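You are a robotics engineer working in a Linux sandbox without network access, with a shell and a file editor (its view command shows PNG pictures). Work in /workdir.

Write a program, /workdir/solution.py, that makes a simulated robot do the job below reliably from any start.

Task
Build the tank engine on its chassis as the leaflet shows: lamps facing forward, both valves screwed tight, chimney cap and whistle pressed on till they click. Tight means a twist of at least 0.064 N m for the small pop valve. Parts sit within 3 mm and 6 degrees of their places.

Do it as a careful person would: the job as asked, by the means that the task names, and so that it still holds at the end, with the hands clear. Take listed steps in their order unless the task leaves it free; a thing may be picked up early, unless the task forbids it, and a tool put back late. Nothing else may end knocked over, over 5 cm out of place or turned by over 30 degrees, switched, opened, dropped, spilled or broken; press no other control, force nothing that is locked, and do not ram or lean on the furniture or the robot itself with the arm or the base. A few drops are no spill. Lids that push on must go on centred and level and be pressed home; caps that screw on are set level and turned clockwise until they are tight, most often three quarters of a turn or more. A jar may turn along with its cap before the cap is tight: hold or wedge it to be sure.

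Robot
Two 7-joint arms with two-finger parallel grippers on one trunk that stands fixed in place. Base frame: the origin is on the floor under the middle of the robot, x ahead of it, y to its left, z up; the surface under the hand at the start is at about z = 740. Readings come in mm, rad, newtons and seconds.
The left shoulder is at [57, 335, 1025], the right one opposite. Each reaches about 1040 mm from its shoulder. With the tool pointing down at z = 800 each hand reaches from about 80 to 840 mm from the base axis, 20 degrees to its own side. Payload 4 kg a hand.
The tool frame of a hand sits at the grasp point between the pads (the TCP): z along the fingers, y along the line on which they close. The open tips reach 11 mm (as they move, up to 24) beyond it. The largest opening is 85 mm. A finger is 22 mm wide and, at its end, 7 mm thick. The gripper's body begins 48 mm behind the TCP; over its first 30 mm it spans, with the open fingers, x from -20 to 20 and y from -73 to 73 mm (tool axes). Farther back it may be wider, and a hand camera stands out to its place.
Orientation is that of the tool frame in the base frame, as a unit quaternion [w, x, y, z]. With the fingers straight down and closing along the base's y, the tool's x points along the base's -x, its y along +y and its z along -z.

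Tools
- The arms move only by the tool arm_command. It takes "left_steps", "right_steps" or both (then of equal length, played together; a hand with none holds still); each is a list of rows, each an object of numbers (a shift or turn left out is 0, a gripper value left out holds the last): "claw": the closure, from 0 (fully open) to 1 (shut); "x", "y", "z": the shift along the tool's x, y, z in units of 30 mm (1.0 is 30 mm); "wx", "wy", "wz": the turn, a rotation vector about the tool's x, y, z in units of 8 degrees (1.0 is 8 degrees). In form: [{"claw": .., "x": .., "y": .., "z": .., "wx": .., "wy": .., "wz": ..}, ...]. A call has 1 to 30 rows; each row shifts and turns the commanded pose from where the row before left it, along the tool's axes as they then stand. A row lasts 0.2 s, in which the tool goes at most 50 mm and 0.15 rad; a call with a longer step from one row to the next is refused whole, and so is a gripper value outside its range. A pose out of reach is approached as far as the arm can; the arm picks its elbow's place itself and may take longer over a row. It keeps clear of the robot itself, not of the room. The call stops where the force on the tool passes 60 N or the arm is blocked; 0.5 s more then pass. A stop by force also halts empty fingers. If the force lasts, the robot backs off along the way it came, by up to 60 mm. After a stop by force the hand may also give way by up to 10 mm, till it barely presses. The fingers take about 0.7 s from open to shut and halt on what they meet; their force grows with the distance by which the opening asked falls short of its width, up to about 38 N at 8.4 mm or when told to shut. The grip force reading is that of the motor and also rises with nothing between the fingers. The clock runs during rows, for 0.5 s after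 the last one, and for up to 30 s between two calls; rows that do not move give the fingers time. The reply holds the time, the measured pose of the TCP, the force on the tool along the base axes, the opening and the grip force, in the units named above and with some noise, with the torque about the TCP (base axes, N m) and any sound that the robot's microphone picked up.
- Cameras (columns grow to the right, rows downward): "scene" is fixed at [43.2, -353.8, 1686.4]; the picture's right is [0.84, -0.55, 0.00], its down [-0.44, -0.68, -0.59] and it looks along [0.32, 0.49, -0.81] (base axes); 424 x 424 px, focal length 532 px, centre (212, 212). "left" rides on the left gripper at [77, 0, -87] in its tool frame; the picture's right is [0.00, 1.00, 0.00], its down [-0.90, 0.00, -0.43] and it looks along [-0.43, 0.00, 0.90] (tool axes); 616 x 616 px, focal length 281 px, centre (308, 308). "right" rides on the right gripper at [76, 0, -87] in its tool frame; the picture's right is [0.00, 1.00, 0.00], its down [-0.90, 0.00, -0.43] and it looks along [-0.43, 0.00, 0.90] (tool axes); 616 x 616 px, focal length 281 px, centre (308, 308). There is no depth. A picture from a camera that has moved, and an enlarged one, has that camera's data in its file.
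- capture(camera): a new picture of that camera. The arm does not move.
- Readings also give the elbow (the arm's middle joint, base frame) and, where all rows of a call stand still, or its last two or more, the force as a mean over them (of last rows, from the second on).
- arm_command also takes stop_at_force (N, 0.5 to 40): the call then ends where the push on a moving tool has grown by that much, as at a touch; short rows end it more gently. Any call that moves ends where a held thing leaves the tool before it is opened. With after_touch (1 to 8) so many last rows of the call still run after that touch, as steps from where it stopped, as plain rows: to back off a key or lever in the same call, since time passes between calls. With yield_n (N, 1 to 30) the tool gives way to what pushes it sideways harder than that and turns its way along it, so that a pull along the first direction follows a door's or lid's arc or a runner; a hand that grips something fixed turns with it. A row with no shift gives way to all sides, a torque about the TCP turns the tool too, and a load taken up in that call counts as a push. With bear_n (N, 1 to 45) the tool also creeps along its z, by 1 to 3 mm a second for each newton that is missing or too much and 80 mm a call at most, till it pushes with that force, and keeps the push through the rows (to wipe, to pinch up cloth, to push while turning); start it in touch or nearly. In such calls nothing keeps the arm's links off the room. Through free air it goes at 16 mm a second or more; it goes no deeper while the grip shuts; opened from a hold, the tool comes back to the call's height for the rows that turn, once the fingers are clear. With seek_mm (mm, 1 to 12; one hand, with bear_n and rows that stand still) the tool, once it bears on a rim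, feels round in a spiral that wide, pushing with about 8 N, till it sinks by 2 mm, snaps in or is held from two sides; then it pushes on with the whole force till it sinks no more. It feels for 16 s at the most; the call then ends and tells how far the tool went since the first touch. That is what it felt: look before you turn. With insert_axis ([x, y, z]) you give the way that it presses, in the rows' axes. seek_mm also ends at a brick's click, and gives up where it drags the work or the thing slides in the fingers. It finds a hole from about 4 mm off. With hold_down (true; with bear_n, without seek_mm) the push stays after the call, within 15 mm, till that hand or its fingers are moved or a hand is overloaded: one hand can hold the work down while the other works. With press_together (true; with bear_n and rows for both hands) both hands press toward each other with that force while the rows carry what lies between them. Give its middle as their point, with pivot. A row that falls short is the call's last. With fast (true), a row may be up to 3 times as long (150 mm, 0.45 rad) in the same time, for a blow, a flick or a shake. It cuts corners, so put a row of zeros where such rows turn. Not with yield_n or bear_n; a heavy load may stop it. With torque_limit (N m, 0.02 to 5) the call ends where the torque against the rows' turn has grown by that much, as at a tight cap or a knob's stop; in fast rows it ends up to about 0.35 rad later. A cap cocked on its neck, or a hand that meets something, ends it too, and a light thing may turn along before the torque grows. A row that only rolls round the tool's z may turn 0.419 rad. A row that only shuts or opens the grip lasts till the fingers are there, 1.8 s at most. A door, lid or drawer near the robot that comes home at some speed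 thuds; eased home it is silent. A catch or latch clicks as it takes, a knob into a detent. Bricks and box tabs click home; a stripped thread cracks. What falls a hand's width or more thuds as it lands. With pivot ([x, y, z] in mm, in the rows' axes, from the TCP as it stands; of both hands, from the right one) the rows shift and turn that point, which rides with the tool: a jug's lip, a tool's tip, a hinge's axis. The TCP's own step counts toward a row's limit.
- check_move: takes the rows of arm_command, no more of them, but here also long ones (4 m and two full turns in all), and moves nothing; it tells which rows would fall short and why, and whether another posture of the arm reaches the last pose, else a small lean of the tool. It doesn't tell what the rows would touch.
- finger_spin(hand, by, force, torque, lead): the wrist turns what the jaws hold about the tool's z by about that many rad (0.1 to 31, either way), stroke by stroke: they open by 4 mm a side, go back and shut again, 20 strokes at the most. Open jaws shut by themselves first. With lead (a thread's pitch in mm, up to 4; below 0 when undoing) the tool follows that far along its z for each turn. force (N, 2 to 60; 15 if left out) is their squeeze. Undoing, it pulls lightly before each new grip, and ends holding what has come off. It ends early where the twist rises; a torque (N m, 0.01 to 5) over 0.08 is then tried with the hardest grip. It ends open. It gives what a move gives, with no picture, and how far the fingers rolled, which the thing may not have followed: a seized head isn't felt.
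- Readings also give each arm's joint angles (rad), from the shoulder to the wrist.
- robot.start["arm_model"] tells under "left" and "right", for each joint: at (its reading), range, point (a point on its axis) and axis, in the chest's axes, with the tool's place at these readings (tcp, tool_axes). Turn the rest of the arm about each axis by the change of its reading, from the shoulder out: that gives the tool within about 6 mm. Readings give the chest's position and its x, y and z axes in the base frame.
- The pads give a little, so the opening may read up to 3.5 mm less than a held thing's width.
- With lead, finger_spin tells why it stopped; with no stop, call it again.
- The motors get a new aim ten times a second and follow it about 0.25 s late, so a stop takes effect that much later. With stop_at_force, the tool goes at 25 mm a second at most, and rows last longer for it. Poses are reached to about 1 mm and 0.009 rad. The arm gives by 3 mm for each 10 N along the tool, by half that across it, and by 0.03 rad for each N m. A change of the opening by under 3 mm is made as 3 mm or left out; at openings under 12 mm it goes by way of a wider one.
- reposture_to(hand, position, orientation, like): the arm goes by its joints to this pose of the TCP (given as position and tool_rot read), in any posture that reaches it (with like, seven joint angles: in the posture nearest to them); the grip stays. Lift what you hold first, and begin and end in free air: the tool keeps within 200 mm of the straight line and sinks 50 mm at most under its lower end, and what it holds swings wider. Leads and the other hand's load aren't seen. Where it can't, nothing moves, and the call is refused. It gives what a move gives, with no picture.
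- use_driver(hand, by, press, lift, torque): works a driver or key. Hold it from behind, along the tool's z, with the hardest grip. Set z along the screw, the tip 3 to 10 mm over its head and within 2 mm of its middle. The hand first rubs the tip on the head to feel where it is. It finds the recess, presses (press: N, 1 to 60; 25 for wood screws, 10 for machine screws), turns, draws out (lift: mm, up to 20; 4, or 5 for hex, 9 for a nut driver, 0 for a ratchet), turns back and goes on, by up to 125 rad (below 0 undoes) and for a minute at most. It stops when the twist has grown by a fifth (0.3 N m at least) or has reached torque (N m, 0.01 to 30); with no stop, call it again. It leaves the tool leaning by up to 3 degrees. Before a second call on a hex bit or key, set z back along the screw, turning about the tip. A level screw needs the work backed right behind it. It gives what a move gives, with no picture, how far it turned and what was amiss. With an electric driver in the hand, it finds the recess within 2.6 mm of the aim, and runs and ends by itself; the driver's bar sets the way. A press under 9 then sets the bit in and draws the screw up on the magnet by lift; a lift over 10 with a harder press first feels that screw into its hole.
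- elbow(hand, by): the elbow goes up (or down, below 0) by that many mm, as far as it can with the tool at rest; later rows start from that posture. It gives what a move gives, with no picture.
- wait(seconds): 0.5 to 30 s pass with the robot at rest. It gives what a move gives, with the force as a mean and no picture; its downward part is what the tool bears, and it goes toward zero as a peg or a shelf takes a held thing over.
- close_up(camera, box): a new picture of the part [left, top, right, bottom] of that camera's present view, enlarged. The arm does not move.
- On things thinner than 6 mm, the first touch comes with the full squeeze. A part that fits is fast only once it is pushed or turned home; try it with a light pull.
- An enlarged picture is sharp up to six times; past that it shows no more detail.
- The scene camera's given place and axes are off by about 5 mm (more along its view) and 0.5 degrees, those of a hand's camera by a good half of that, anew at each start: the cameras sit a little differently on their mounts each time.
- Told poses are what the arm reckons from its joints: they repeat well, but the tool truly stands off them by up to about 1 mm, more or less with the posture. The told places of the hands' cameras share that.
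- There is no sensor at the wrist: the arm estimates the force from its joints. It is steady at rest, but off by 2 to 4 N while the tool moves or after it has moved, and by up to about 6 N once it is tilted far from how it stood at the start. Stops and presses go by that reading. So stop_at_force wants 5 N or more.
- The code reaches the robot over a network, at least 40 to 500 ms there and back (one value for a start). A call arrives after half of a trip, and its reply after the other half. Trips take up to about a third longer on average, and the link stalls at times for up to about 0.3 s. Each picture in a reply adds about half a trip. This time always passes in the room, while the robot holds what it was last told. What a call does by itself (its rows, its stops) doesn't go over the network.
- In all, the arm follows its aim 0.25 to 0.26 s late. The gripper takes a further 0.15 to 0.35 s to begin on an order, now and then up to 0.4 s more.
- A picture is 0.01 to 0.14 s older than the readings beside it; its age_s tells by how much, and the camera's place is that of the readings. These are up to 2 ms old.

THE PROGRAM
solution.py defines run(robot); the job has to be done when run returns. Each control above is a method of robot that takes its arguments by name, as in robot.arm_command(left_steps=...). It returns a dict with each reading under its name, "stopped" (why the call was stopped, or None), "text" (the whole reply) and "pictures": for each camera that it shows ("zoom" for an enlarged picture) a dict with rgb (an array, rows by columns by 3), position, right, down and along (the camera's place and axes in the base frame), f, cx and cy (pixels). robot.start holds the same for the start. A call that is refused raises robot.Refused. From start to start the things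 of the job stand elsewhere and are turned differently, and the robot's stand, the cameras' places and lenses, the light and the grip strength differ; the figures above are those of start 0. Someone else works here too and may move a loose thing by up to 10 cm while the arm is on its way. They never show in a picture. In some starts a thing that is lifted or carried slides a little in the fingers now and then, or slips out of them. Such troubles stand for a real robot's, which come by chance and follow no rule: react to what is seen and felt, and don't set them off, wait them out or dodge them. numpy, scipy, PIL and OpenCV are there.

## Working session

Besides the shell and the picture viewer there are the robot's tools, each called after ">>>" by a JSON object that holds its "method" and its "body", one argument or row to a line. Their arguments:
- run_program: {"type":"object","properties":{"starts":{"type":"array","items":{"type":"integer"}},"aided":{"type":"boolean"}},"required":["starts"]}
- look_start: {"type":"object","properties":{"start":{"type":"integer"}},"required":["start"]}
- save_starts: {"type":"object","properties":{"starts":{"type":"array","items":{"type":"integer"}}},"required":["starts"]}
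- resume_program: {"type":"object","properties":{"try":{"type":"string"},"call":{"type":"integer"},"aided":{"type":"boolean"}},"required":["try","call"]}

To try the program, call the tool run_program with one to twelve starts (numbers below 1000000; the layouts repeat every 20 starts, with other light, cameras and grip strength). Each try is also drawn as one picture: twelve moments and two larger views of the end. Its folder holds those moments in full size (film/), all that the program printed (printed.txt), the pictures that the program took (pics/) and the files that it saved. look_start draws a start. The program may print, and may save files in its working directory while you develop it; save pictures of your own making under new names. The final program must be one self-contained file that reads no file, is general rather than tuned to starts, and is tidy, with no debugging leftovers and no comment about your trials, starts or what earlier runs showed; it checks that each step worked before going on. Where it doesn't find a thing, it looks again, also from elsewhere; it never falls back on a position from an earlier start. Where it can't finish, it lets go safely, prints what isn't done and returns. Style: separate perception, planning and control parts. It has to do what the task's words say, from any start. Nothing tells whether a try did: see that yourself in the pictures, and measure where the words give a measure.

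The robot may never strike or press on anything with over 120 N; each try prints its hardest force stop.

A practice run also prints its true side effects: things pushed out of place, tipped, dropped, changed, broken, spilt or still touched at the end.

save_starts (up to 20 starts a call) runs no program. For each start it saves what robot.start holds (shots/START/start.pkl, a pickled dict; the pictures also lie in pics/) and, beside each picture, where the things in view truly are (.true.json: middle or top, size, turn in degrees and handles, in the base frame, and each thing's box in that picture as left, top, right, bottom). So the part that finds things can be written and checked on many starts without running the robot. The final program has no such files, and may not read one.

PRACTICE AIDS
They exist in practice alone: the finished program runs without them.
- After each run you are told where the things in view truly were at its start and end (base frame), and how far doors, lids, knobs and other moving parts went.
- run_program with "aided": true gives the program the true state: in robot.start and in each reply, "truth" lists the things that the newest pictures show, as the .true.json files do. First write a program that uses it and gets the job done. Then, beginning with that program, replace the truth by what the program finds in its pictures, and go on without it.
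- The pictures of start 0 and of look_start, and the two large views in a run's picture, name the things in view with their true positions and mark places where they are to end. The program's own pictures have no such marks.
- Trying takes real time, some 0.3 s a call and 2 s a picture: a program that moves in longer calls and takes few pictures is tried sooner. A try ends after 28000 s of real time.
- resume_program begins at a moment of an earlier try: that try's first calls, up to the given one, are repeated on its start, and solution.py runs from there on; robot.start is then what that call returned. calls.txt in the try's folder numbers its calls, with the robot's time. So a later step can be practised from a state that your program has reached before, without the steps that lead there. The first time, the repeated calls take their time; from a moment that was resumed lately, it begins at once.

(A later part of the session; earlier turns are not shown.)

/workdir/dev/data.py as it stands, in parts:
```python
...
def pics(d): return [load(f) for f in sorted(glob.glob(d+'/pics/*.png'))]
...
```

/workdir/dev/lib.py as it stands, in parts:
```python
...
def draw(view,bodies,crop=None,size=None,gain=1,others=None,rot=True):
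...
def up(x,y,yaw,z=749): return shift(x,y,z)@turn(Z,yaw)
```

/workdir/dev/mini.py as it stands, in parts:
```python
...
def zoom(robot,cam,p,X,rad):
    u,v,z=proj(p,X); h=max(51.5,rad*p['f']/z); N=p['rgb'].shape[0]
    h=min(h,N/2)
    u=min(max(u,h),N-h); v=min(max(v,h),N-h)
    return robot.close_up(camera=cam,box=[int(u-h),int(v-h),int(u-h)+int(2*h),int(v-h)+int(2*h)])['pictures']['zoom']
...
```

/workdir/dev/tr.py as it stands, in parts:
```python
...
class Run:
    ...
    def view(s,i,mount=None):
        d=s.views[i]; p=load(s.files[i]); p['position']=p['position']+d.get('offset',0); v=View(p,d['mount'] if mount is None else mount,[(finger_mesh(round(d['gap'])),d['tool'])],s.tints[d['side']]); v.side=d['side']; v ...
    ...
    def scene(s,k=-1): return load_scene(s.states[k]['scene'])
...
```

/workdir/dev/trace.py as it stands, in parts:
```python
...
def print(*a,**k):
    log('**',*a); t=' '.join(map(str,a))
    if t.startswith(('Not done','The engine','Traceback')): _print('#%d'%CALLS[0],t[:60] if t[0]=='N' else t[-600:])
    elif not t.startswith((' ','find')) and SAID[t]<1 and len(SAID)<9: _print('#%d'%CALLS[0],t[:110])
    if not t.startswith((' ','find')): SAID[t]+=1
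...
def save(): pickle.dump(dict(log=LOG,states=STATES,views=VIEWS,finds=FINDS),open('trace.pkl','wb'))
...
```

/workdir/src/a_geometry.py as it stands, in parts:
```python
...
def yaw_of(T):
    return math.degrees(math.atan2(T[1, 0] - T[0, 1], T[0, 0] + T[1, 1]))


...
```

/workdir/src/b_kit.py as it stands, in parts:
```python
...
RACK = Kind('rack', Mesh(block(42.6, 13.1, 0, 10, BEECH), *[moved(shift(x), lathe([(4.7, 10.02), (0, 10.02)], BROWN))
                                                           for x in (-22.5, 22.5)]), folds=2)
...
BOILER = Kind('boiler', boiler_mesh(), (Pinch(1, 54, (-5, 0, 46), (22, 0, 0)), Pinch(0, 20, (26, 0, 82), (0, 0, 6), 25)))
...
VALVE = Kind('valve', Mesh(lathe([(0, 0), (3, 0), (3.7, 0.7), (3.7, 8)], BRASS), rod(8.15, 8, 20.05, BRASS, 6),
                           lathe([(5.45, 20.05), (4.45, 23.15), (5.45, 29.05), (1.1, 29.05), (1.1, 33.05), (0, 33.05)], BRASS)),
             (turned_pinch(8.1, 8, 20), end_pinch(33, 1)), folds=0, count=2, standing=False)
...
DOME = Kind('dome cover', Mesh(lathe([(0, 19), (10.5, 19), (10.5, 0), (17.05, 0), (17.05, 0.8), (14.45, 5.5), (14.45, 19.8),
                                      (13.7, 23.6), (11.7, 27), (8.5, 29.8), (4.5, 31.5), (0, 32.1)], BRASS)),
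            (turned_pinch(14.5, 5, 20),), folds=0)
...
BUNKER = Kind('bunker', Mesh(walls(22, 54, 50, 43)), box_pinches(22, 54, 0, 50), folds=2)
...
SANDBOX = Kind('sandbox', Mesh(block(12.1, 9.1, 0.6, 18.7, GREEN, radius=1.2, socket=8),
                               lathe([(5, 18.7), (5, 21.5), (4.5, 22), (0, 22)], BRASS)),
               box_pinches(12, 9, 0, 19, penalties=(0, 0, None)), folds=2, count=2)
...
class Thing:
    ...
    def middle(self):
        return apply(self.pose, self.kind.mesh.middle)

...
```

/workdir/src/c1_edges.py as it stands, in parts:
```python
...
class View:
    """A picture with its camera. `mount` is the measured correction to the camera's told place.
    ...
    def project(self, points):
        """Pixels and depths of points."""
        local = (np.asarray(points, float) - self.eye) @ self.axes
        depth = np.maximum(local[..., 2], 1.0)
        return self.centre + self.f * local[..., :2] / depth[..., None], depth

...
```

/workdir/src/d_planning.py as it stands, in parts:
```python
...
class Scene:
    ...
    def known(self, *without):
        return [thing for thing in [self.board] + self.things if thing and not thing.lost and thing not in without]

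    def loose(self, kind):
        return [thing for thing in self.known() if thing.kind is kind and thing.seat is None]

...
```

View /workdir/view/a.png

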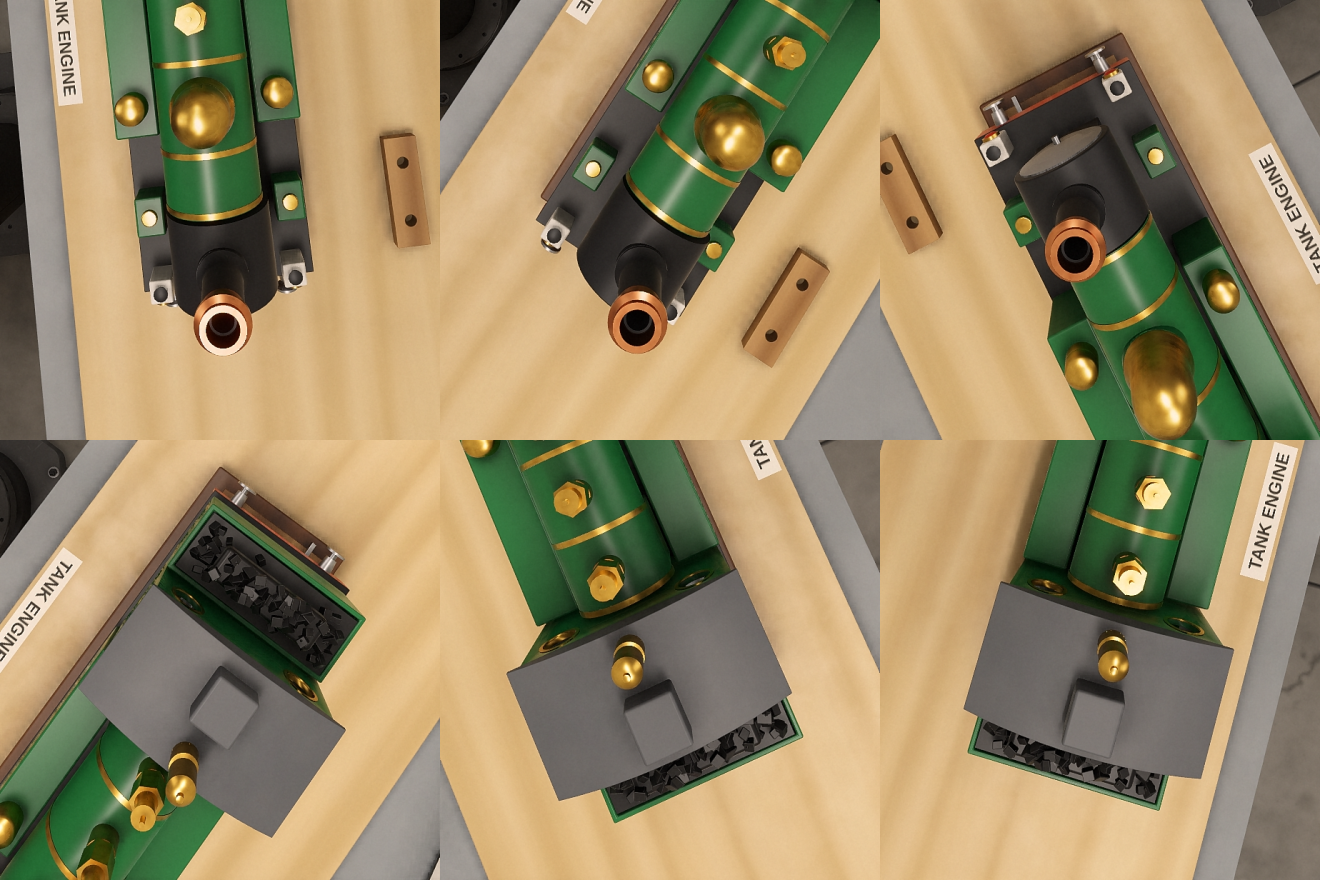

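```bash
cd /workdir; ls runs/003_start0/pics/*.png | xargs -n1 basename | tr '\n' ' '; python - <<'E'
import glob,numpy as np
from PIL import Image,ImageDraw
fs=sorted(glob.glob('/workdir/runs/003_start0/pics/*zoom.png'))
ims=[]
for f in fs:
    im=Image.open(f).convert('RGB').resize((200,200)); ImageDraw.Draw(im).text((3,3),f.split('/')[-1][:3],fill=(255,0,255)); ims.append(np.array(im))
while len(ims)%7: ims.append(ims[0]*0)
Image.fromarray(np.concatenate([np.concatenate(ims[i:i+7],1) for i in range(0,len(ims),7)])).save('/workdir/view/a.png')
E
```

```text
000_left.png 000_right.png 000_scene.png 002_left.png 004_left.png 005_zoom.png 006_zoom.png 008_zoom.png 009_zoom.png 010_zoom.png 011_zoom.png 012_zoom.png 013_zoom.png 014_zoom.png 015_zoom.png 016_zoom.png 018_zoom.png 
```

View /workdir/view/a.png

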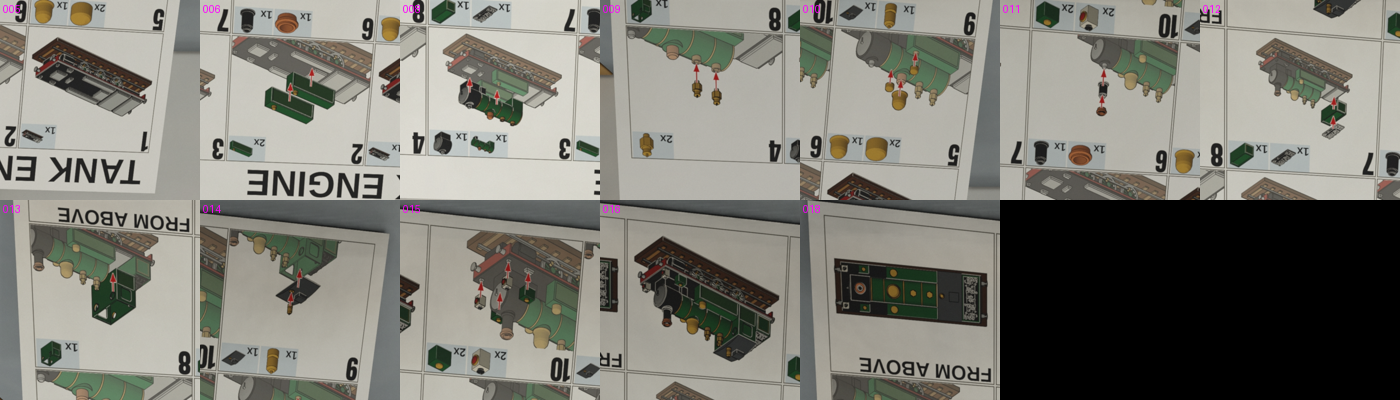

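```bash
cd /workdir; python - <<'E'
import numpy as np
from PIL import Image
def g(n,box,s): return np.array(Image.open('/workdir/runs/003_start0/pics/%s_zoom.png'%n).convert('RGB').rotate(180).crop(box).resize(s,Image.LANCZOS))
a=np.concatenate([g('016',(60,150,600,520),(650,445)),g('013',(160,210,460,500),(460,445))],1)
b=g('018',(0,190,616,460),(1110,486))
Image.fromarray(np.concatenate([a,b])).save('/workdir/view/a.png')
E
sed -n '/^def cab_mesh/,/^def lamp/p' src/b_kit.py
```

```text
def cab_mesh():
    ring = lathe([(11, 28), (11, 28.6), (8.5, 28.6), (8.5, 28)], BRASS)
    return Mesh(walls(28, 54, 88, 0), *[moved(turn(Z, a) @ shift(0, y, 70) @ ALONG_X, ring) for a in (0, 180) for y in (-36, 36)])


def roof_mesh():
    arc = [(y, 18.9 - 9.2 * (y / 57) ** 2) for y in np.linspace(-57, 57, 9)]
    shell = loft([[(30, y, 8), (-30, y, 8), (-30, y, z), (30, y, z)] for y, z in arc], GREY)
    spigot = lathe([(6.6, 18), (6.6, 19.9), (2.45, 19.9), (2.45, 26.9), (1.85, 27.7), (0, 27.7)], BRASS)
    return Mesh(shell, block(24.5, 50.5, 0, 8, ROUGH), block(12, 11, 17, 29, GREY, x=-10), moved(shift(20), spigot))


def lamp_mesh():
```

View /workdir/view/a.png

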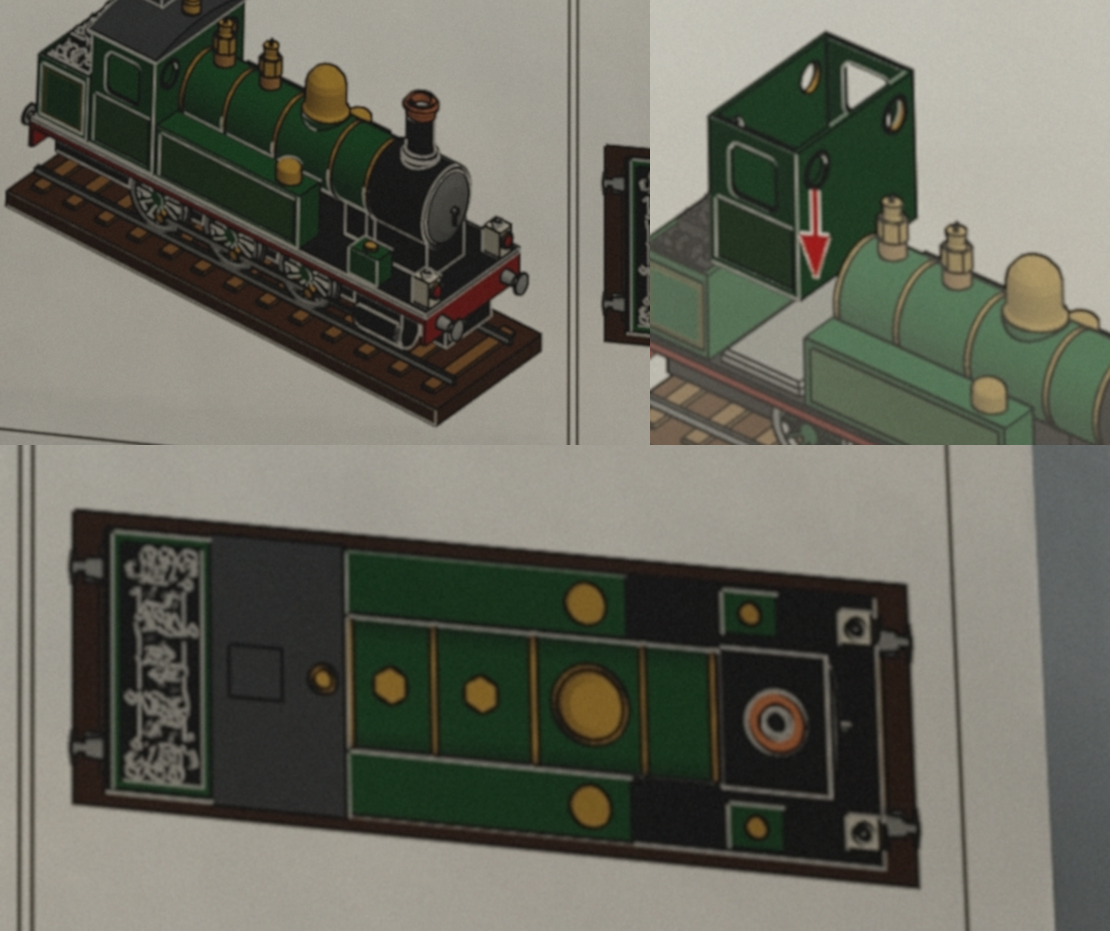

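```bash
cd /workdir; cat > /tmp/t5.py <<'E'
exec(open('/workdir/dev/tr.py').read())
ims=[]
for p in pics('/workdir/runs/007_start0'):
    v=View(p); q,d=v.project(np.array([[520,525,774.]]))
    if 'zoom' in p['path'] and np.linalg.norm(q[0]-v.size/2)<200 and d[0]>0: ims.append((v,p['path'][-12:]))
print([(n,v.eye.round()) for v,n in ims])
out=[draw(v,[(BUNKER.mesh,up(520,525,0))],crop=1.2,size=260,gain=1.6,others=[]) for v,n in ims[:5]]
r=Run('025_start0'); sc=r.scene(-1); print([(t.kind.name,t.middle.round(),round(yaw_of(t.pose))) for t in sc.known() if t.kind in (VALVE,RACK,DOME,SANDBOX,BOILER) ], sc.refused)
th=sc.loose(VALVE)[0]
vs=sorted([r.view(i) for i in range(len(r.views)-6,len(r.views))],key=lambda v:np.linalg.norm(v.project(th.middle)[0]-v.size/2))[:2]
o2=[draw(v,[th.body],crop=7,size=260*len(out)//2,others=[]) for v in vs]
Image.fromarray(np.concatenate([np.concatenate(out,1),np.concatenate(o2,1)[130:-130]])).save('/workdir/view/a.png')
E
python /tmp/t5.py; grep "plan valve\|^\*\*" runs/025_start0/trace.txt | cut -c1-150 | head -20
```

```text
[('ics/156_zoom', array([ 431.,  441., 1066.])), ('ics/164_zoom', array([ 394.,  481., 1066.])), ('ics/171_zoom', array([ 395.,  514., 1066.])), ('ics/179_zoom', array([ 394.,  514., 1065.])), ('ics/186_zoom', array([ 493.,  480., 1062.])), ('ics/195_zoom', array([ 470., -282., 1132.]))]
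[('boiler', array([382., 217., 868.]), -92), ('rack', array([511.,  46., 754.]), 90), ('dome cover', array([541., -32., 765.]), -2), ('sandbox', array([428.,  -3., 761.]), -11), ('sandbox', array([452., -76., 761.]), 3), ('valve', array([385., 278., 914.]), 94), ('valve', array([489.,  25., 756.]), 77)] []
**   PUT left side tank [ 0.3 -0.3 -0.2]
** right side tank: the side tank slipped out of the fingers
**   PUT right side tank [ 0.  -0.9  1.7]
**   PUT boiler [-0.2  0.6  0.7]
**   PUT smokebox [-0.3 -0.2  0.3]
  plan valve right cost 65 w 16.2 take[14 p4.0 yaw -22 lean 0] leave[38 p4.0 yaw -152 lean 90] tip [4.5 -0.0 19.6] to [384 279 917] 3.9s
**   PUT rear valve [0.2 0.5 8.3]
**   PUT rear valve [-1.  -1.6  4.3]
**   SPIN False 1.9
**   SPIN True 0.7
**   LAGS [ 0.   0.3 -0.3  3.5] 14.5
** front valve: no grip is free for the front valve
** front valve: no grip is free for the front valve
** front valve: no grip is free for the front valve
** front valve: no grip is free for the front valve
** front valve: no grip is free for the front valve
** front valve: no grip is free for the front valve
** front valve: no grip is free for the front valve
** front valve: no grip is free for the front valve
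** Not done: dev limit at front valve
```

```bash
cd /workdir; wc -l src/*.py; cat src/b_kit.py
```

```text
   196 src/a_geometry.py
   211 src/b_kit.py
   179 src/c1_edges.py
   369 src/c2_search.py
   508 src/d_planning.py
   353 src/e_control.py
   451 src/f_job.py
  2267 total


# ======================================================================================
# The kit and the hand
# ======================================================================================

WOOD, TABLE, GREEN, BLACK, BRASS, COPPER, WHITE, RED, GREY, STEEL, BEECH, BROWN, PAPER, ROUGH = range(14)  # ROUGH: no clean edges
ALONG_X = turn(Y, 90)
BOARD_TOP, TABLE_TOP, FOOTPLATE = 749.0, 739.0, 73.0

# Two opposite faces that the fingers can hold: the axis between them, their distance, and the
# middle and half size of the patch that the pads may touch. The penalty ranks the choices.
Pinch = namedtuple('Pinch', 'axis width middle half penalty', defaults=[0.0])


@dataclass(frozen=True, eq=False)
class Kind:
    """A sort of part. Its frame has the origin in the middle of its foot and x toward the engine's front."""
    name: str
    mesh: Mesh
    pinches: tuple = ()
    folds: int = 1          # how often it repeats in a turn about z; 0 for a round part
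    count: int = 1
    standing: bool = True   # whether it can stand upright on a flat surface


def chassis_mesh():
    def pad(x, y, half_x, half_y):
        rings = [rectangle(half_x - inset, half_y - inset, z) for inset, z in [(3.5, FOOTPLATE), (3.5, 76), (5.3, 80)]]
        return moved(shift(x, y), loft(rings + [rectangle(0, 0, 80)], [BLACK, GREY, WHITE], closed=False))

    pads = [pad(-145, 0, 22, 54), pad(-93, 0, 28, 54), pad(-42, 0, 20, 26), pad(84, 0, 9, 16), pad(126, 0, 22, 22)]
    for side in (-1, 1):
        pads += [pad(0, 42 * side, 62, 13), pad(116, 44 * side, 12, 9), pad(162, 42 * side, 7, 7)]
    buffers = [block(8, 7, 53, 67, ROUGH, x, y) for x in (-178, 178) for y in (-34, 34)]
    return Mesh(block(170.7, 55.9, 70, FOOTPLATE, BLACK), block(170, 53, 9, 70, ROUGH), block(186.5, 62, 0, 9, BROWN),
                *buffers, *pads)


def boiler_mesh():
    profile, colours = [(0, -81.5)], []
    for band in (-80, -43, 1.4, 46.2, 80):
        profile += [(27.1, band - 1.6), (27.1, band + 1.6)]
        colours += [GREEN, BRASS]
    barrel = moved(shift(z=46) @ ALONG_X, lathe(profile + [(0, 81.5)], colours + [GREEN], 32))
    bush = lathe([(7.8, 70), (7.8, 82), (4.6, 82), (4.0, 81), (4.0, 74), (0, 74)], [COPPER] * 3 + [ROUGH] * 2)
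    core = lathe([(17, 66), (17, 74), (9.9, 74), (9.9, 88), (7.8, 92), (0, 92)], [GREEN] * 2 + [COPPER] * 3)
    return Mesh(barrel, block(20, 26, 0, 42, GREEN, x=-61.5, socket=8), block(9, 16, 0, 26, BLACK, x=64.5, socket=8),
                moved(shift(-62.5), bush), moved(shift(-22.5), bush), moved(shift(26), core))


def smokebox_mesh():
    drum = lathe([(0, -24), (29, -24), (29, 23), (25.5, 23), (24.5, 24), (0, 28)], [BLACK] * 3 + [STEEL] * 2, 32)
    dart = lathe([(1.8, 26), (1.8, 33), (0, 33)], STEEL, 12)
    peg = lathe([(13, 70), (13, 76), (6, 76), (6, 83.6), (4.6, 86), (0, 86)], [BLACK] * 2 + [STEEL] * 3)
    return Mesh(block(22, 22, 0, 30, BLACK, socket=8), *[moved(shift(z=46) @ ALONG_X, skin) for skin in (drum, dart)], peg)


def walls(half_x, half_y, height, floor):
    """A box with an open top, and without a floor if that is at zero."""
    profile = [(3, 8)] * (floor > 0) + [(3, 0), (0, 0), (0, height), (3, height), (3, floor)]
    return loft([rectangle(half_x - inset, half_y - inset, z) for inset, z in profile], GREEN, closed=floor > 0)


def cab_mesh():
    ring = lathe([(11, 28), (11, 28.6), (8.5, 28.6), (8.5, 28)], BRASS)
    return Mesh(walls(28, 54, 88, 0), *[moved(turn(Z, a) @ shift(0, y, 70) @ ALONG_X, ring) for a in (0, 180) for y in (-36, 36)])


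def roof_mesh():
    arc = [(y, 18.9 - 9.2 * (y / 57) ** 2) for y in np.linspace(-57, 57, 9)]
    shell = loft([[(30, y, 8), (-30, y, 8), (-30, y, z), (30, y, z)] for y, z in arc], GREY)
    spigot = lathe([(6.6, 18), (6.6, 19.9), (2.45, 19.9), (2.45, 26.9), (1.85, 27.7), (0, 27.7)], BRASS)
    return Mesh(shell, block(24.5, 50.5, 0, 8, ROUGH), block(12, 11, 17, 29, GREY, x=-10), moved(shift(20), spigot))


def lamp_mesh():
    knob = lathe([(2.7, 18.7), (2.7, 21), (4.5, 21.5), (2.5, 22.7), (0, 23.1)], BLACK, 12)
    lens = lathe([(5.5, 7), (5.5, 9), (4.3, 9), (2.6, 9.9), (0, 10.3)], [BRASS] * 2 + [RED] * 2)
    return Mesh(block(7.1, 7.1, 0.8, 18.7, WHITE, radius=1, socket=8), knob, moved(shift(z=11.2) @ ALONG_X, lens))


def turned_pinch(radius, z0, z1, penalty=0.0):
    return Pinch(1, 2 * radius, (0, 0, (z0 + z1) / 2), (0, 0, (z1 - z0) / 2), penalty)


def box_pinches(half_x, half_y, z0, z1, x=0.0, penalties=(0, 0, 12)):
    half = np.array([half_x, half_y, (z1 - z0) / 2])
    return tuple(Pinch(axis, 2 * half[axis], (x, 0, (z0 + z1) / 2), tuple(half), penalties[axis])
                 for axis in range(3) if half[axis] < 38 and penalties[axis] is not None)


def end_pinch(length, radius):
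    return Pinch(2, length, (0, 0, length / 2), (radius, radius, 0), 14)


BOARD = Kind('board', Mesh(block(165, 400, 0, 9.98, WOOD), block(10, 55, 9.98, BOARD_TOP - TABLE_TOP, PAPER, x=-151)))
CARD = Kind('leaflet', Mesh(moved(turn(Y, 30) @ shift(1), block(1, 211, 0, 301, PAPER))))
CHASSIS = Kind('chassis', chassis_mesh())
RACK = Kind('rack', Mesh(block(42.6, 13.1, 0, 10, BEECH), *[moved(shift(x), lathe([(4.7, 10.02), (0, 10.02)], BROWN))
                                                           for x in (-22.5, 22.5)]), folds=2)
TANK = Kind('side tank', Mesh(block(62, 12.8, 0, 40, GREEN, radius=1.2, socket=8),
                              moved(shift(44), lathe([(6, 40), (6, 44.5), (4.8, 47), (0, 47)], BRASS))),
            box_pinches(62, 13, 0, 40, penalties=(None, 0, 12)), count=2)
BOILER = Kind('boiler', boiler_mesh(), (Pinch(1, 54, (-5, 0, 46), (22, 0, 0)), Pinch(0, 20, (26, 0, 82), (0, 0, 6), 25)))
SMOKEBOX = Kind('smokebox', smokebox_mesh(), (Pinch(1, 58, (0, 0, 46), (22, 0, 0)), Pinch(0, 50, (1, 0, 46), (0, 15, 15), 12)))
VALVE = Kind('valve', Mesh(lathe([(0, 0), (3, 0), (3.7, 0.7), (3.7, 8)], BRASS), rod(8.15, 8, 20.05, BRASS, 6),
                           lathe([(5.45, 20.05), (4.45, 23.15), (5.45, 29.05), (1.1, 29.05), (1.1, 33.05), (0, 33.05)], BRASS)),
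             (turned_pinch(8.1, 8, 20), end_pinch(33, 1)), folds=0, count=2, standing=False)
LID = Kind('filler lid', Mesh(lathe([(0, 8), (6.5, 8), (6.5, 0), (8.95, 0), (8.95, 10), (7, 11.2), (3.5, 11.8), (0, 12)], BRASS)),
           (turned_pinch(9, 0, 10), end_pinch(12, 6)), folds=0, count=2)
DOME = Kind('dome cover', Mesh(lathe([(0, 19), (10.5, 19), (10.5, 0), (17.05, 0), (17.05, 0.8), (14.45, 5.5), (14.45, 19.8),
                                      (13.7, 23.6), (11.7, 27), (8.5, 29.8), (4.5, 31.5), (0, 32.1)], BRASS)),
            (turned_pinch(14.5, 5, 20),), folds=0)
CHIMNEY = Kind('chimney', Mesh(lathe([(0, 11), (6.5, 11), (6.5, 0), (13.05, 0), (13.05, 0.4), (10.05, 5.3), (10.05, 29.9), (7, 29.9),
                                      (7, 34.8), (6, 36), (4.95, 36), (4.95, 24), (0, 24)], [ROUGH] * 2 + [BLACK] * 8 + [ROUGH] * 2)),
               (turned_pinch(10, 5, 30), end_pinch(36, 5)), folds=0)
CAP = Kind('chimney cap', Mesh(lathe([(7.2, 0), (10.15, 0), (10.15, 5.8), (12.55, 8.5), (10.05, 10.45), (10.05, 12.25), (7.2, 12.25),
                                      (7.2, 0)], COPPER)),
           (turned_pinch(12.5, 5, 11), end_pinch(12, 9)), folds=0)
BUNKER = Kind('bunker', Mesh(walls(22, 54, 50, 43)), box_pinches(22, 54, 0, 50), folds=2)
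COAL = Kind('coal', Mesh(block(18.4, 50.4, 0, 6, BLACK), block(10, 35, 6, 19, ROUGH)),
            box_pinches(10, 35, 6, 19, penalties=(0, 10, None)) + box_pinches(18.4, 50.4, 0, 6, penalties=(10, None, None)), folds=2)
CAB = Kind('cab', cab_mesh(), box_pinches(28, 54, 0, 88), folds=2)
ROOF = Kind('roof', roof_mesh(), box_pinches(12, 11, 19, 29, -10, (4, 0, None)) + box_pinches(30, 40, 8, 15, 0, (6, None, None)))
WHISTLE = Kind('whistle', Mesh(lathe([(0, 7), (2.75, 7), (2.75, 0), (6.45, 0), (6.45, 7.05), (3.5, 7.05), (3.5, 10), (6.1, 10),
                                      (6.1, 21.05), (3.55, 23.65), (1.5, 23.65), (1.5, 26.05), (0, 26.05)], [ROUGH] * 2 + [BRASS] * 10)),
               (turned_pinch(6.3, 1, 21), end_pinch(26, 1.5)), folds=0)
LAMP = Kind('lamp', lamp_mesh(), box_pinches(7, 7, 0, 19, penalties=(None, 0, None)) + (Pinch(0, 16, (1, 0, 11), (0, 5, 5), 8),), count=2)
SANDBOX = Kind('sandbox', Mesh(block(12.1, 9.1, 0.6, 18.7, GREEN, radius=1.2, socket=8),
                               lathe([(5, 18.7), (5, 21.5), (4.5, 22), (0, 22)], BRASS)),
               box_pinches(12, 9, 0, 19, penalties=(0, 0, None)), folds=2, count=2)
LOOSE_KINDS = (BOILER, CAB, BUNKER, TANK, SMOKEBOX, ROOF, COAL, RACK, CHIMNEY, DOME, SANDBOX, CAP, LAMP, VALVE, WHISTLE, LID)

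# A place on the engine: what goes there, on which earlier place, where on it, over what depth the two engage, how the part
# is made fast, how far short of home the fingers may have to let it go, and how far forward it keeps to pass its neighbour.
Seat = namedtuple('Seat', 'name kind on at depth joint drop berth', defaults=['loose', 0.0, 0.0])
CROWNS = {CAP: 10.5, WHISTLE: 21.3}     # the heights at which the fingertips bear on the parts that click
LEAFLET = (
    Seat('left side tank', TANK, 'chassis', (0, 42, FOOTPLATE), 7),
    Seat('right side tank', TANK, 'chassis', (0, -42, FOOTPLATE), 7),
    Seat('boiler', BOILER, 'chassis', (19.5, 0, FOOTPLATE), 7, drop=5.0),
    Seat('smokebox', SMOKEBOX, 'chassis', (126, 0, FOOTPLATE), 7, berth=3.0),
    Seat('rear valve', VALVE, 'boiler', (-62.5, 0, 74), 8, 'screw', 4.2),
    Seat('front valve', VALVE, 'boiler', (-22.5, 0, 74), 8, 'screw', 4.2),
    Seat('left filler lid', LID, 'left side tank', (44, 0, 40), 7),
    Seat('right filler lid', LID, 'right side tank', (44, 0, 40), 7),
    Seat('dome cover', DOME, 'boiler', (26, 0, 74), 18),
    Seat('chimney', CHIMNEY, 'smokebox', (0, 0, 76), 10),
    Seat('chimney cap', CAP, 'chimney', (0, 0, 30), 6, 'click'),
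    Seat('bunker', BUNKER, 'chassis', (-145, 0, FOOTPLATE), 7),
    Seat('coal', COAL, 'bunker', (0, 0, 43), 7),
    Seat('cab', CAB, 'chassis', (-93, 0, FOOTPLATE), 7),
    Seat('roof', ROOF, 'cab', (0, 0, 80), 8),
    Seat('whistle', WHISTLE, 'roof', (20, 0, 19.9), 8, 'click'),
    Seat('left lamp', LAMP, 'chassis', (162, 42, FOOTPLATE), 7),
    Seat('right lamp', LAMP, 'chassis', (162, -42, FOOTPLATE), 7),
    Seat('left sandbox', SANDBOX, 'chassis', (116, 44, FOOTPLATE), 7),
    Seat('right sandbox', SANDBOX, 'chassis', (116, -44, FOOTPLATE), 7),
)

FULL_GAP = 85.0
VALVE_FLATS = 14.1
DOWN = pose(np.diag([-1.0, 1.0, -1.0]))


def finger_tip(gap):
    """How far the fingers reach beyond the TCP at this opening."""
    return math.sqrt(57.5 ** 2 - (gap / 2 - 5.7) ** 2) - 33


@lru_cache(maxsize=None)
def hand_pieces(inner, outer):
    """The hand as six-sided convex pieces in the tool frame, its fingers swept from one opening to the other."""
    def piece(*sections):
        return loft([[(x1, y1, z), (x0, y1, z), (x0, y0, z), (x1, y0, z)] for z, x0, x1, y0, y1 in sections], BLACK)

    a, b, tip, high = inner / 2, outer / 2, max(finger_tip(inner), finger_tip(outer)), finger_tip(outer)
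    finger = [piece((high - 38, -11, 11, a, b + 7.5), (tip, -11, 11, a, b + 7.5)),
              piece((high - 45, -13.5, 13.5, a + 1, b + 31), (high - 3, -7.5, 7.5, a + 6, b + 13.5)),
              piece((-80, -19.5, 19.5, 6, 72), (tip - 39, -19.5, 19.5, a + 0.5, b + 30))]
    body = [piece((-80, -38, 38, -42, 42), (-50, -21, 21, -17, 17)), piece((-360, -47, 47, -47, 47), (-80, -38, 38, -44, 44)),
            piece((-112, -62, -30, -22, 22), (-68, -62, -30, -22, 22)), piece((-180, 30, 88, -47, 47), (-143, 30, 88, -47, 47))]
    camera = piece((-125, 40, 103, -17, 17), (-78, 60, 96, -17, 17))
    return finger + [moved(turn(Z, 180), skin) for skin in finger] + body + [camera]


@lru_cache(maxsize=None)
def finger_mesh(gap):
    """The part of the hand that its own camera sees."""
    return Mesh(*hand_pieces(gap, gap)[:8])


@dataclass(eq=False)
class Thing:
    kind: Kind
    pose: np.ndarray
    seat: Seat = None       # where on the engine it has been put
    fast: bool = False      # whether it has been seen or felt to be home there
    lost: bool = False      # whether it has failed to show at this pose
    stopovers: int = 0      # how often it has been set down on its way
    presses: int = 0        # how often it has been pressed down to its seat
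    fallen: bool = False    # whether it may have tumbled since it was laid out

    @property
    def middle(self):
        return apply(self.pose, self.kind.mesh.middle)

    @property
    def body(self):
        return self.kind.mesh, self.pose
```

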